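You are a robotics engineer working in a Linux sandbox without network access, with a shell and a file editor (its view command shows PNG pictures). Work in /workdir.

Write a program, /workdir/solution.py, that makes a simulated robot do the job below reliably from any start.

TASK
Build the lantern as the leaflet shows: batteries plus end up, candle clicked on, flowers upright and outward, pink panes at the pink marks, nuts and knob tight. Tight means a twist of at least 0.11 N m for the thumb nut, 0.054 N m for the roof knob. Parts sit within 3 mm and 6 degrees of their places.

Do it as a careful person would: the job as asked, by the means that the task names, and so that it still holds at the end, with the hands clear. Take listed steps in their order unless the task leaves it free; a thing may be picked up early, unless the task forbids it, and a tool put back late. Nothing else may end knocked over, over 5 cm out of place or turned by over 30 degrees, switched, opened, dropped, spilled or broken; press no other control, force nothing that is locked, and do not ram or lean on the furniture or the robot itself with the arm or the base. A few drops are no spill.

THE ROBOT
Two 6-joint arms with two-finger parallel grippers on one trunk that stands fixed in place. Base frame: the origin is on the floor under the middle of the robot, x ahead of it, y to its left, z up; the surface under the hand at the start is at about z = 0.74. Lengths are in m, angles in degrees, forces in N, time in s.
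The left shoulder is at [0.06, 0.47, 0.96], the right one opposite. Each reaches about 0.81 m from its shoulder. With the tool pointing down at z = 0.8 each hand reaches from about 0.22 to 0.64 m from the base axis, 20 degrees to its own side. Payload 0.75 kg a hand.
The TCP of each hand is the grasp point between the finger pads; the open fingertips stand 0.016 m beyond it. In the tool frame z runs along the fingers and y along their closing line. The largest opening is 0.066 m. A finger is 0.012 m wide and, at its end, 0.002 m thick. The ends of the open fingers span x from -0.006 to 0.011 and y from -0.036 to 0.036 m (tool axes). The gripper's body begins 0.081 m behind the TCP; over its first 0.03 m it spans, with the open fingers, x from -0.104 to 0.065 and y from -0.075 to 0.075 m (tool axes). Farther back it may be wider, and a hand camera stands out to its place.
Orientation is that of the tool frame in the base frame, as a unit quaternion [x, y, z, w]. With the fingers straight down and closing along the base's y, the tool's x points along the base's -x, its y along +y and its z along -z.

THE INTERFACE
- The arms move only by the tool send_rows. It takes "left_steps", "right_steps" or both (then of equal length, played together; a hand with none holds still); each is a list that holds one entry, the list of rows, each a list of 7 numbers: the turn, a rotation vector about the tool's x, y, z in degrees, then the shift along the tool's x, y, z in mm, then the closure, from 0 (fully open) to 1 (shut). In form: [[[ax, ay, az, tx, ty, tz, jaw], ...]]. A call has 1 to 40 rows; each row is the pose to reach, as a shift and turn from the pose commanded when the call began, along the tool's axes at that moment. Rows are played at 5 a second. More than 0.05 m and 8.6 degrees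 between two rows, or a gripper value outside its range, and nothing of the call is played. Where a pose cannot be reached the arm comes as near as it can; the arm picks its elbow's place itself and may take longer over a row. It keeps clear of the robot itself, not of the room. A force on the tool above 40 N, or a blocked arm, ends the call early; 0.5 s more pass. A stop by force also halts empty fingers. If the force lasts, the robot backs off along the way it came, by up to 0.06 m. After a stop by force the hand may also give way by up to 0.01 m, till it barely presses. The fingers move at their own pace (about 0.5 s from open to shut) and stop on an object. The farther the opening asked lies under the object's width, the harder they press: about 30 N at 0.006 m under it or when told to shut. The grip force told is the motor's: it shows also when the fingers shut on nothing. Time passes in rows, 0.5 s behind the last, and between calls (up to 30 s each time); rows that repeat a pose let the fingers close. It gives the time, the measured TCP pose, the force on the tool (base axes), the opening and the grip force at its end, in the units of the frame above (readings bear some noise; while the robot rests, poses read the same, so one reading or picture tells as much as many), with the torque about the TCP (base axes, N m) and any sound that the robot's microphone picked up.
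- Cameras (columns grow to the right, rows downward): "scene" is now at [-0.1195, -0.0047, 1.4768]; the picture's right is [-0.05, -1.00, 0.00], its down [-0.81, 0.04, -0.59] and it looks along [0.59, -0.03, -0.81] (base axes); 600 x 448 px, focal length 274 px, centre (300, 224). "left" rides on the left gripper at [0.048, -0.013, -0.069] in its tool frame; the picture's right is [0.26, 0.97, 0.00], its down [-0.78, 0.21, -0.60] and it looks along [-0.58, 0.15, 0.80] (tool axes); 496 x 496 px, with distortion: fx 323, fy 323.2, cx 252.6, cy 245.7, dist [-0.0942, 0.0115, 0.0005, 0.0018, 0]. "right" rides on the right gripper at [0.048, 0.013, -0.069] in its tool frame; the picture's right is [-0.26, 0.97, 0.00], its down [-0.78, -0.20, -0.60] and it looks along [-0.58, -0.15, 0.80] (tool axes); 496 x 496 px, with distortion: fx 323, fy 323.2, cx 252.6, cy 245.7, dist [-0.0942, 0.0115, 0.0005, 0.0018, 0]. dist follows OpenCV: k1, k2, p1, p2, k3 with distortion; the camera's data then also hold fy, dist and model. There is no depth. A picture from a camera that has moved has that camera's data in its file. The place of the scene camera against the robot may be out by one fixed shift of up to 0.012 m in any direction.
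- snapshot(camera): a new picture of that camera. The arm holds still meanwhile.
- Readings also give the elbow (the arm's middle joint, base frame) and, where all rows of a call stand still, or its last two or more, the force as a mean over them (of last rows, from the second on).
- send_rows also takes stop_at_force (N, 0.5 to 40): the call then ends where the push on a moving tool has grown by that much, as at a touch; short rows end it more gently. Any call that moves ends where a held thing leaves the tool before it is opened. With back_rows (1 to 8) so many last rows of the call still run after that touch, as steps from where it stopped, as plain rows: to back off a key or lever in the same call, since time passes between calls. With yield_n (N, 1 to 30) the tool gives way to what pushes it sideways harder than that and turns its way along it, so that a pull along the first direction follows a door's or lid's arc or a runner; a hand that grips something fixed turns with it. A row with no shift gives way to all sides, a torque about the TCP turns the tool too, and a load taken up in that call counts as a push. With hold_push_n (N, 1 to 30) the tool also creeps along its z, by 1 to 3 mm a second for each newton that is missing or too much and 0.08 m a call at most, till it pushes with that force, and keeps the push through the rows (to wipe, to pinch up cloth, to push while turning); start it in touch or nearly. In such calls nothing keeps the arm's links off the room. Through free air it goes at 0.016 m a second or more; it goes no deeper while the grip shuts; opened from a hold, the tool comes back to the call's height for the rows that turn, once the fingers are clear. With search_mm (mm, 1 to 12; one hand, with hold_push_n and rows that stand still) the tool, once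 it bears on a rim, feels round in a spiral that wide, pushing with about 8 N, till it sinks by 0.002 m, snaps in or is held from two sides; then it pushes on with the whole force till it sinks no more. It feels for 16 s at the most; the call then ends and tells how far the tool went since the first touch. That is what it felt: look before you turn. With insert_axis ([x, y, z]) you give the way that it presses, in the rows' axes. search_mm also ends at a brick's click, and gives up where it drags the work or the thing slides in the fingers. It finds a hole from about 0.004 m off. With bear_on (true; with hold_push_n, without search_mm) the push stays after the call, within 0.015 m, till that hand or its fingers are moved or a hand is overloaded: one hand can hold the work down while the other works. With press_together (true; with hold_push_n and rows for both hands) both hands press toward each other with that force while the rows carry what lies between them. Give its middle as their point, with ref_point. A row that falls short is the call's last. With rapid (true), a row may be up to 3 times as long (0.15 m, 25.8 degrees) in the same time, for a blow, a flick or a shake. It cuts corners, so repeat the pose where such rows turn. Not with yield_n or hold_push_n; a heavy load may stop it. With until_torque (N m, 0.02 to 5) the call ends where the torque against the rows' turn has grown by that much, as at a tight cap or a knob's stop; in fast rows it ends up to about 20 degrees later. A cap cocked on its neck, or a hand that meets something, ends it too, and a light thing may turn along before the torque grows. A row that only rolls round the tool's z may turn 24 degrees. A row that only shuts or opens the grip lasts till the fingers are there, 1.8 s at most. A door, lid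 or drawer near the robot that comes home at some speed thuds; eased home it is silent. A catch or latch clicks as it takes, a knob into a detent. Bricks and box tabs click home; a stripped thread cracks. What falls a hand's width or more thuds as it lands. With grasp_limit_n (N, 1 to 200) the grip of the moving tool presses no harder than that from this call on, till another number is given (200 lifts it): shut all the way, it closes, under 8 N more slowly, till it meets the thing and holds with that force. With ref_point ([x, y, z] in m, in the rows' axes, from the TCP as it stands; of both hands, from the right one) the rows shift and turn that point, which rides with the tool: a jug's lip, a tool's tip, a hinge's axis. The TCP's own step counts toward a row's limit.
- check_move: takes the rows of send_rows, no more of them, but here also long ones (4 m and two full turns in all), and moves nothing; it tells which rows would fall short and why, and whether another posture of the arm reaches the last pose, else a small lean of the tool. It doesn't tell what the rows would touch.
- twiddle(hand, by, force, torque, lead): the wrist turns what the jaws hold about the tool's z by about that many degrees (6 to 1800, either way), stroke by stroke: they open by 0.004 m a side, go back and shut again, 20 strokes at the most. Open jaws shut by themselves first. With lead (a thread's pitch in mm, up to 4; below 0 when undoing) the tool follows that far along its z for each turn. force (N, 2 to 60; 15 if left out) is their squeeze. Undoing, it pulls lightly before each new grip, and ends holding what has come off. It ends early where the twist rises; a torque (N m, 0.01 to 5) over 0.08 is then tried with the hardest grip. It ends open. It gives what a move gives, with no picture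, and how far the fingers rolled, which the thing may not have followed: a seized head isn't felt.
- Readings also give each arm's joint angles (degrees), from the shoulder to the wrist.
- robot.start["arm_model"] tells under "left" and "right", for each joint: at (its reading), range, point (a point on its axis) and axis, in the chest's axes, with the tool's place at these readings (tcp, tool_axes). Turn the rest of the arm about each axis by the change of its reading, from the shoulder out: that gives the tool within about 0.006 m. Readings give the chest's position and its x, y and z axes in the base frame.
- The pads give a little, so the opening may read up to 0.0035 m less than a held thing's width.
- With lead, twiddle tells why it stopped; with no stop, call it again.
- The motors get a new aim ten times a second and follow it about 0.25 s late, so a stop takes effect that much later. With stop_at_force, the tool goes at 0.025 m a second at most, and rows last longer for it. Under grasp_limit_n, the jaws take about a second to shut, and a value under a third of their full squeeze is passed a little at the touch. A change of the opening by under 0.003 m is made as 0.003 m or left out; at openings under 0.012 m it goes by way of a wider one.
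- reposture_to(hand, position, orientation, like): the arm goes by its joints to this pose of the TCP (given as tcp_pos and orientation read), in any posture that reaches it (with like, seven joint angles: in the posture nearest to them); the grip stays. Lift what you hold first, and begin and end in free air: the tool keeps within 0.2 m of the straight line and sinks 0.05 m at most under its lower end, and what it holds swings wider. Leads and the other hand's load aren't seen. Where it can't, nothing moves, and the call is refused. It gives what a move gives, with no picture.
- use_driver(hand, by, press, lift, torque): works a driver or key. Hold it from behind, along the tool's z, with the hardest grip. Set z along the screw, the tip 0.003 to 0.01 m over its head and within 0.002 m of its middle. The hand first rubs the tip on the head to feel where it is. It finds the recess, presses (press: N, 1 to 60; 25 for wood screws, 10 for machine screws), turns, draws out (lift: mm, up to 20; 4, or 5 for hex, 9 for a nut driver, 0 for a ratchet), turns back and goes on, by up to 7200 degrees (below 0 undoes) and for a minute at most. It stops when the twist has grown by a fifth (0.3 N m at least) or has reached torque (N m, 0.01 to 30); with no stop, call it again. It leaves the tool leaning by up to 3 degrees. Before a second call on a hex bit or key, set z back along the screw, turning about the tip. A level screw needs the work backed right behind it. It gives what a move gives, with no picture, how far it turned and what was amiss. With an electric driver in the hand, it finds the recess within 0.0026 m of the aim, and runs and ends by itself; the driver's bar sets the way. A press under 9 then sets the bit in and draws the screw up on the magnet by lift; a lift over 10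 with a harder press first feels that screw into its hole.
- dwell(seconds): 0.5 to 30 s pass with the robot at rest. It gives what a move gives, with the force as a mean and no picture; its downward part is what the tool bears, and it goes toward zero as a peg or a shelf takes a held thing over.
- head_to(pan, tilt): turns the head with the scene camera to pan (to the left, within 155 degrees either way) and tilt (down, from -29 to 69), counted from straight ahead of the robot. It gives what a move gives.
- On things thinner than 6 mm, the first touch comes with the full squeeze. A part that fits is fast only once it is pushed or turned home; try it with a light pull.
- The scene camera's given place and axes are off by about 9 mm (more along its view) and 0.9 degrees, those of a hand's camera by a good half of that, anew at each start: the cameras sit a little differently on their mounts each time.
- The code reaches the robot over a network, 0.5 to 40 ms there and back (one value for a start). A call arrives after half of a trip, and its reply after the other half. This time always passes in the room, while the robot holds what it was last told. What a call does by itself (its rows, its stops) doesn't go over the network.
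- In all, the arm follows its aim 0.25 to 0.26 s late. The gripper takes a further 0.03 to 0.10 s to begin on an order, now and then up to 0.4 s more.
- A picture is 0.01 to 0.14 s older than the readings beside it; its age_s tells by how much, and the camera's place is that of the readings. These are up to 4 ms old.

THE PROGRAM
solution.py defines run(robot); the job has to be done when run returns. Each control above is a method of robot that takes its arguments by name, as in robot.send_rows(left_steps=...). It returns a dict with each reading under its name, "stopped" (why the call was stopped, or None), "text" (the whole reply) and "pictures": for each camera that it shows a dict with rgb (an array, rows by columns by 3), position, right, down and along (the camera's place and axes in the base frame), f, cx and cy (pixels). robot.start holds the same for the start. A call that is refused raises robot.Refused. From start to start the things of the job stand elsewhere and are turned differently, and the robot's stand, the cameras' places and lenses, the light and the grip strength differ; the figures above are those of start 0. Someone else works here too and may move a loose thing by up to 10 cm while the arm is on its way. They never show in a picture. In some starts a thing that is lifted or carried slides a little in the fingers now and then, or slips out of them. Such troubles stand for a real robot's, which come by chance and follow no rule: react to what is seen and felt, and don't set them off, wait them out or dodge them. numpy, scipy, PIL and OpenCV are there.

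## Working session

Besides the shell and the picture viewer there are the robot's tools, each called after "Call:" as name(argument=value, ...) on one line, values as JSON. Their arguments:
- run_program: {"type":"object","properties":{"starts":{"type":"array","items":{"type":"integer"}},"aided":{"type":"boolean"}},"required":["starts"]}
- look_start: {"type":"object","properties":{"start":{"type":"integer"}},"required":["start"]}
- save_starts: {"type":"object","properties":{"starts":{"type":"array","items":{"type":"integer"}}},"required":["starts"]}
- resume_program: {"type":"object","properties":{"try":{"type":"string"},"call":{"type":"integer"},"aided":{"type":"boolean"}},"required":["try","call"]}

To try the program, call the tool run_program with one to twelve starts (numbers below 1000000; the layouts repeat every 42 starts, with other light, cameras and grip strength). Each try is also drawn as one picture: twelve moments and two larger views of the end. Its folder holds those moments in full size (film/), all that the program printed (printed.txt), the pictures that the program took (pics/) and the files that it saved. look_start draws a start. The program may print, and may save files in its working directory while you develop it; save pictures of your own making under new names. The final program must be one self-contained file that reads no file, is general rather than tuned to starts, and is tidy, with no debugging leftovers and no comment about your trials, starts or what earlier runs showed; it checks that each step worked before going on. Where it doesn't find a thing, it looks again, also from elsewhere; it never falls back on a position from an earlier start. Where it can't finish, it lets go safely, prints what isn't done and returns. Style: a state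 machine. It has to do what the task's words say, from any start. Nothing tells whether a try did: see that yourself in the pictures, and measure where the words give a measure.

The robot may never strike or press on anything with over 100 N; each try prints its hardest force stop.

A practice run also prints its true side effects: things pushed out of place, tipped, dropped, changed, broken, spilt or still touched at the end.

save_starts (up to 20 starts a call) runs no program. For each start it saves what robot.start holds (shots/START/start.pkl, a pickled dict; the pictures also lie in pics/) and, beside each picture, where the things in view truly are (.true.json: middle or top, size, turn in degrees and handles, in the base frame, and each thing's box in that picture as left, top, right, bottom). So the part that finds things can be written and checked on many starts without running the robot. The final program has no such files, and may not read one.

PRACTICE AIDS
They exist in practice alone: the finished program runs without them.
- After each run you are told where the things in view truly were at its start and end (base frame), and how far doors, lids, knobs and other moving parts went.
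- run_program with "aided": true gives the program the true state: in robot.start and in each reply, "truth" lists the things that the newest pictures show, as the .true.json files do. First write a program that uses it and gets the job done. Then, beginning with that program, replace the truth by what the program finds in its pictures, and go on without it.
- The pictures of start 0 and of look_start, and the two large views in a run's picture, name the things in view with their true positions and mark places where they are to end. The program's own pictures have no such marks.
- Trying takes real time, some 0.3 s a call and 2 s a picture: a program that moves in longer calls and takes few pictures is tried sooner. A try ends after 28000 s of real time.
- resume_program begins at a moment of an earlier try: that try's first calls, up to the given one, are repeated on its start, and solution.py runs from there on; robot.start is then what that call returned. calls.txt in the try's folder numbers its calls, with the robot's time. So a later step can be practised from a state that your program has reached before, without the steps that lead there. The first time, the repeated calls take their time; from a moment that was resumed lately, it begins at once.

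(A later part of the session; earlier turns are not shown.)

```bash
cd /workdir/runs; for r in 031 032 033 034; do echo == $r; cut -c1-200 ${r}_start4/printed.txt | tail -32; done; ls 034_start4 | grep -v "^look\|^fit"; cat 034_start4/solution.py 2>/dev/null | head -70
```

```text
== 031
  entered [-1.19  0.23  1.04]
  in hand 0.34 [-0.18  0.    0.63 -0.14  0.97  0.27] [{False: None, True: None}, {False: 0.82, True: 0.75}] [12.08 -3.38  2.37]
  hover miss [ 0.05 -0.32 -2.9 ] [ 0.85 -0.74  0.  ]
  entered [1.61 0.08 1.  ]
  entered [ 0.11 -0.79  1.27]
  entered [0.36 0.26 1.2 ]
  in hand 0.36 [-0.22 -0.01  1.17 -0.13  1.94  0.25] [{False: None, True: None}, {False: 0.8, True: 0.74}] [12.13 -3.47  2.34]
  hover miss [ 0.17  0.1  -2.73] [ 1.17 -0.49  0.  ]
  entered [1.96 1.02 0.95]
  entered [-0.1  -0.13  0.83]
  entered [0.62 0.76 1.05]
  in hand 0.38 [-0.67  0.61  1.26  0.18  0.27  0.26] [{False: None, True: None}, {False: 0.8, True: 0.76}] [12.18 -3.72  2.3 ]
  hover miss [-0.02 -0.22 -2.08] [ 0.81 -1.    0.  ]
  entered [1.84 0.38 1.11]
  entered [-0.75 -1.31  0.67]
  entered [-1.25  1.63 -1.64]
  in hand 0.41 [-1.92 -0.83  1.93  0.14 -0.58 -0.8 ] [{False: None, True: None}, {False: 0.81, True: 0.73}] [12.31 -3.79  2.42]
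  hover miss [ 0.33 -0.35 -1.73] [0. 0. 0.]
  entered [ 0.99  0.87 -1.13]
  entered [-0.64 -0.13 -1.69]
  entered [ 0.16  0.91 -1.41]
Traceback (most recent call last):
  File "solution.py", line 15, in run
    sk.place(part,goal,x); sk.feel(x.arm,[eyes.look(x.arm.partner)])
    ~~~~~~~~^^^^^^^^^^^^^
  File "/workdir/src/s70_skills.py", line 187, in place
    raise Trouble(f"the {part.kind.name} does not go in")
s50_arm.Trouble: the roof knob does not go in
== 032
  in hand 0.55 [ 0.15 -0.04 -0.23 -0.14 -0.11  0.23] [{False: None, True: None}, {False: np.float64(0.77), True: np.float64(0.79)}] [12.66 -3.65  2.41]
  hover miss [-0.01  0.53 -2.29] [-0.38  1.1   0.  ]
  entered [ 0.07  0.53 -1.1 ]
  entered [-0.83 -0.28 -1.3 ]
  entered [ 0.82  1.48 -0.76]
the roof knob does not go in
  in hand 0.57 [-0.25 -0.06 -0.03  0.03  0.42 -0.06] [{False: None, True: None}, {False: np.float64(0.77), True: np.float64(0.79)}] [12.62 -3.76  2.39]
   truth [('roof', [0.492, -0.003, 0.92], -3.0, 1), ('knob', [0.493, -0.003, 0.954], 14.0, 1)]
height 8.41
   truth [('roof', [0.492, -0.003, 0.914], -3.0, 0), ('knob', [0.492, -0.003, 0.948], 14.0, 0)]
left 360.0 97.5 40.0
left 367.5 45.0 50.0
left 367.5 45.0 50.0
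right 97.5 97.5 40.0
right 397.5 45.0 50.0
right 397.5 45.0 50.0
height 7.57
   truth [('roof', [0.492, -0.003, 0.914], -3.0, 0), ('knob', [0.492, -0.003, 0.948], 14.0, 0)]
height 7.11
   truth [('roof', [0.492, -0.002, 0.914], -25.0, 0), ('knob', [0.492, -0.002, 0.948], -178.0, 0)]
height 6.54
   truth [('roof', [0.492, -0.003, 0.914], -40.0, 0), ('knob', [0.492, -0.003, 0.947], -13.0, 0)]
height 6.03
   truth [('roof', [0.492, -0.002, 0.914], -51.0, 0), ('knob', [0.492, -0.002, 0.947], 156.0, 0)]
height 5.64
   truth [('roof', [0.492, -0.002, 0.914], -65.0, 0), ('knob', [0.492, -0.002, 0.946], -35.0, 0)]
height 5.24
   truth [('roof', [0.492, -0.003, 0.914], -80.0, 0), ('knob', [0.492, -0.003, 0.946], 127.0, 0)]
height 4.68
   truth [('roof', [0.493, -0.003, 0.914], -92.0, 0), ('knob', [0.493, -0.003, 0.945], -65.0, 0)]
height 4.02
   truth [('roof', [0.492, -0.004, 0.914], -103.0, 0), ('knob', [0.492, -0.004, 0.945], 98.0, 0)]
== 033
5 -0.01 [ 0.22 -0.11  0.13] [ 5.  -6.9  6. ] [('rame', 0.89, 2.0, 0), ('roof', 0.914, -30.0, 0), ('knob', 0.942, -10.0, 0)]
5 0.03 [ 0.13 -0.12  0.11] [ 5.3 -6.7  3.2] [('rame', 0.89, 2.0, 0), ('roof', 0.914, -31.0, 0), ('knob', 0.942, -14.0, 0)]
5 0.07 [0.22 0.01 0.13] [ 6.9 -8.   5.7] [('rame', 0.89, 2.0, 0), ('roof', 0.914, -32.0, 0), ('knob', 0.942, -18.0, 0)]
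5 0.06 [0.18 0.03 0.08] [ 7.2 -7.6  6.5] [('rame', 0.89, 2.0, 0), ('roof', 0.914, -36.0, 0), ('knob', 0.942, -22.0, 0)]
5 -0.02 [-0.05 -0.28  0.08] [-6.2  6.6  6.3] [('rame', 0.89, 2.0, 0), ('roof', 0.914, -40.0, 0), ('knob', 0.942, -26.0, 0)]
5 0.13 [-0.08 -0.19  0.16] [-5.6  5.3  5.9] [('rame', 0.89, 2.0, 0), ('roof', 0.914, -44.0, 0), ('knob', 0.942, -29.0, 0)]
5 0.02 [-0.1  -0.25  0.1 ] [-5.2  4.3  6.5] [('rame', 0.89, 2.0, 0), ('roof', 0.914, -48.0, 0), ('knob', 0.942, -34.0, 0)]
5 0.06 [-0.12 -0.26  0.15] [-5.8  4.6  5.6] [('rame', 0.89, 2.0, 0), ('roof', 0.914, -52.0, 0), ('knob', 0.942, -37.0, 0)]
5 0.08 [-0.11 -0.22  0.15] [-6.   5.8  6.5] [('rame', 0.89, 2.0, 0), ('roof', 0.914, -55.0, 0), ('knob', 0.942, -41.0, 0)]
height 1.39 [('rame', 0.89, 2.0, 0), ('roof', 0.914, -56.0, 0), ('knob', 0.942, -41.0, 0)]
10 -0.01 [ 0.17 -0.07  0.08] [ 6.2 -6.7 10.6] [('rame', 0.89, 2.0, 0), ('roof', 0.914, -59.0, 0), ('knob', 0.942, -45.0, 0)]
10 0.15 [ 0.19 -0.02  0.22] [ 3.6 -5.4 11. ] [('rame', 0.89, 2.0, 0), ('roof', 0.914, -63.0, 0), ('knob', 0.942, -49.0, 0)]
10 0.07 [ 0.24 -0.03  0.17] [ 4.  -5.3 11. ] [('rame', 0.89, 2.0, 0), ('roof', 0.914, -67.0, 0), ('knob', 0.942, -52.0, 0)]
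10 0.12 [ 0.14 -0.06  0.17] [ 4.2 -6.1 10.9] [('rame', 0.89, 2.0, 0), ('roof', 0.914, -71.0, 0), ('knob', 0.942, -56.0, 0)]
10 0.11 [-0.02 -0.18  0.15] [ 2.3 -2.9  9.4] [('rame', 0.89, 2.0, 0), ('roof', 0.914, -75.0, 0), ('knob', 0.942, -60.0, 0)]
10 0.12 [-0.08 -0.22  0.16] [-6.9  6.3 15. ] [('rame', 0.89, 2.0, 0), ('roof', 0.914, -79.0, 0), ('knob', 0.942, -64.0, 0)]
10 0.17 [-0.09 -0.21  0.21] [-3.9  4.5 13.2] [('rame', 0.89, 2.0, 0), ('roof', 0.914, -82.0, 0), ('knob', 0.942, -68.0, 0)]
10 0.16 [-0.15 -0.24  0.21] [-4.7  3.6 12.1] [('rame', 0.89, 2.0, 0), ('roof', 0.914, -86.0, 0), ('knob', 0.942, -72.0, 0)]
10 0.17 [-0.15 -0.24  0.23] [-3.4  2.7 12.4] [('rame', 0.89, 2.0, 0), ('roof', 0.914, -90.0, 0), ('knob', 0.942, -75.0, 0)]
10 0.16 [-0.07 -0.24  0.26] [-3.1  2.6 12.2] [('rame', 0.89, 2.0, 0), ('roof', 0.914, -94.0, 0), ('knob', 0.942, -79.0, 0)]
height 1.31 [('rame', 0.89, 2.0, 0), ('roof', 0.914, -94.0, 0), ('knob', 0.942, -80.0, 0)]
15 -0.08 [ 0.16 -0.16  0.04] [ 7.5 -9.4 15.9] [('rame', 0.89, 2.0, 0), ('roof', 0.914, -94.0, 0), ('knob', 0.942, -80.0, 0)]
15 0.07 [ 0.17 -0.12  0.18] [ 6.8 -9.5 15.4] [('rame', 0.89, 2.0, 0), ('roof', 0.914, -95.0, 0), ('knob', 0.942, -81.0, 0)]
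15 0.16 [ 0.16 -0.1   0.25] [ 7.3 -9.  15.1] [('rame', 0.89, 2.0, 0), ('roof', 0.914, -96.0, 0), ('knob', 0.942, -82.0, 0)]
15 0.13 [ 0.16 -0.07  0.2 ] [ 6.5 -8.6 15.2] [('rame', 0.89, 2.0, 0), ('roof', 0.914, -100.0, 0), ('knob', 0.942, -85.0, 0)]
15 0.15 [-0.03 -0.25  0.22] [ 5.3 -6.3 12.5] [('rame', 0.89, 2.0, 0), ('roof', 0.914, -103.0, 0), ('knob', 0.942, -89.0, 0)]
15 0.19 [-0.14 -0.22  0.2 ] [-5.1  5.  16.3] [('rame', 0.89, 2.0, 0), ('roof', 0.914, -107.0, 0), ('knob', 0.942, -92.0, 0)]
15 0.15 [-0.03 -0.29  0.27] [-5.   4.7 15.4] [('rame', 0.89, 2.0, 0), ('roof', 0.914, -109.0, 0), ('knob', 0.942, -95.0, 0)]
15 0.13 [-0.05 -0.34  0.29] [-5.5  4.5 16.6] [('rame', 0.89, 2.0, 0), ('roof', 0.914, -113.0, 0), ('knob', 0.942, -99.0, 0)]
15 0.17 [-0.01 -0.37  0.37] [-3.9  2.7 15.8] [('rame', 0.89, 2.0, 0), ('roof', 0.914, -117.0, 0), ('knob', 0.942, -102.0, 0)]
15 0.23 [-0.05 -0.3   0.38] [-4.   2.1 16. ] [('rame', 0.89, 2.0, 0), ('roof', 0.914, -120.0, 0), ('knob', 0.942, -106.0, 0)]
height 1.2 [('rame', 0.89, 2.0, 0), ('roof', 0.914, -121.0, 0), ('knob', 0.942, -106.0, 0)]
== 034
idle [-0.04 -0.01 -0.08 -0.07 -0.04 -0.03 -0.04 -0.02 -0.05 -0.  ]
True
  approach miss [0.97 0.54 0.82]
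gap 26.5
(2.0, 15.0, 37.0, 22.0)
-0.02 [ 0.07 -0.24  0.15] [-7.3  6.5 -0.5] [-0.15 -0.01 -0.06] (2.0, 15.0, 35.0, 20.0)
-0.05 [ 0.04 -0.26  0.13] [-8.1  6.  -0.2] [-0.1   0.   -0.16] (2.0, 15.0, 32.0, 17.0)
-0.04 [-0.03 -0.27  0.13] [-7.7  4.9 -0.1] [-0.06 -0.05 -0.17] (2.0, 15.0, 30.0, 15.0)
0.19 [ 0.   -0.19  0.3 ] [-8.   7.2 -0.2] [-0.08 -0.04 -0.27] (2.0, 15.0, 29.0, 14.0)
0.24 [ 0.02 -0.2   0.37] [-7.1  5.7  0.5] [-0.04 -0.03 -0.37] (2.0, 15.0, 29.0, 14.0)
0.32 [ 0.04 -0.18  0.43] [-9.   6.8  0. ] [-0.03 -0.01 -0.37] (2.0, 13.0, 27.0, 14.0)
0.35 [-0.02 -0.18  0.46] [-8.1  6.3  0.5] [ 0.   -0.03 -0.43] (2.0, 11.0, 26.0, 15.0)
0.44 [-0.01 -0.15  0.53] [-9.8  6.  -0.6] [ 0.   -0.03 -0.39] (2.0, 10.0, 24.0, 14.0)
0.34 [ 0.03 -0.16  0.43] [-9.8  6.5  1. ] [ 0.01 -0.03 -0.32] (2.0, 9.0, 24.0, 15.0)
0.28 [ 0.03 -0.15  0.36] [-10.3   8.    0.8] [-0.03 -0.05 -0.32] (2.0, 9.0, 24.0, 15.0)
height 0.63 (2.0, 9.0, 24.0, 15.0)
0.11 [ 0.04 -0.16  0.21] [-7.3  6.4 -0.7] [-0.12 -0.06 -0.21] (2.0, 10.0, 24.0, 14.0)
0.11 [ 0.01 -0.18  0.22] [-7.7  6.8 -0.3] [-0.03 -0.07 -0.25] (2.0, 10.0, 24.0, 14.0)
0.05 [ 0.01 -0.22  0.19] [-7.5  6.3 -0.9] [-0.06 -0.02 -0.22] (2.0, 9.0, 24.0, 15.0)
0.01 [ 0.02 -0.2   0.14] [-6.6  5.6  0.2] [-0.05 -0.03 -0.15] (2.0, 9.0, 24.0, 15.0)
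0.04 [ 0.03 -0.25  0.21] [-8.7  7.6 -0.4] [-0.03  0.03 -0.1 ] (2.0, 9.0, 24.0, 15.0)
0.2 [-0.03 -0.23  0.35] [-8.9  5.3 -0.1] [-0.02  0.09 -0.23] (2.0, 9.0, 24.0, 15.0)
0.25 [-0.01 -0.26  0.42] [-10.5   6.8  -0.5] [ 0.02  0.03 -0.31] (2.0, 9.0, 24.0, 15.0)
0.33 [ 0.03 -0.19  0.45] [-8.7  6.4 -0.3] [ 0.    0.04 -0.34] (2.0, 9.0, 24.0, 15.0)
0.28 [ 0.05 -0.09  0.32] [-8.   6.3  0.8] [-0.03  0.08 -0.15] (2.0, 9.0, 24.0, 15.0)
0.25 [ 0.06 -0.2   0.38] [-10.1   7.8  -0.1] [-0.06  0.06 -0.26] (2.0, 9.0, 24.0, 15.0)
height 0.48 (2.0, 9.0, 24.0, 15.0)
calls.txt
film
film.png
pics
printed.txt
solution.py
import sys; sys.path.insert(0, '/workdir/dev')
from harness import *
def run(robot):
    robot=Proxy(robot,1624); instrument()
    cell,eyes,J,kit=load_state(f'/workdir/runs/033_start4/ck1624.pkl',robot)
    pl=Planner(cell); sk=Skills(cell,eyes,pl)
    part=[p for p in cell.parts if p.kind is KNOB][0]; roof=[p for p in cell.parts if p.kind is ROOF][0]
    goal=Goal(KNOB,roof,pose((0,0,46.8)),8.4,4.5,11)
    def tr():
        y={t['name'][-4:]:t['yaw'] for t in robot.truth}
        return y.get('rame'),y.get('roof'),y.get('knob'),(y.get('knob',0)-y.get('roof',0)+180)%360-180
    stroke = min((s for arm in cell.arms for s in pl.strokes(arm, part, goal.pose[:3, 3])[:1]), key=lambda s: s.cost)
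    arm = stroke.arm; other=arm.partner; centre=part.pose[:3,3]
    shares = 0.8 + np.arange(-5, 6) * min(0.1, 3 * DEG / stroke.angle)
    sk.regrip(stroke, centre, 1, shares[0], 0)
    idle=list(sk.twists(stroke, centre, shares)); note('idle',np.array(idle)); idle=np.median(idle)
    res=swept(arm,stroke.width+11,stroke.tools(centre,.6,1))
    S=[s for s in pl.stances(other,roof,ROOF.variants(roof.pose),NECK.tools,NECK.widths,0,12,res) if s]
    st=max(S,key=lambda s:clearance(gripper_shape(s.arm.hand,27),s.tool,res)[0])
    other.open_to(st.opening); note(cell.try_going(other,other.cal.joints(shifted(st.tool,45*st.way)),10))
    eyes.look(other); sk.approach(st,st.tool); other.shut(); note('gap',other.gap); sk.gauge(part,goal,cell.arms); note(tr())
    for rep in range(2):
        sk.regrip(stroke, centre, shares[-1], shares[0], 200)
        for a,b in zip(shares,shares[1:]):
            arm.play(stroke.postures(centre, a,b)[1:])
            eyes.look(arm.partner)
            note(arm.torque @ arm.tool[:3, 2] / arm.tool[2, 2]-idle,arm.torque,arm.force,other.torque,tr())
        arm.relax(); arm.open_to(stroke.width + 11)
        note('height',sk.gauge(part,goal,cell.arms),tr())
```

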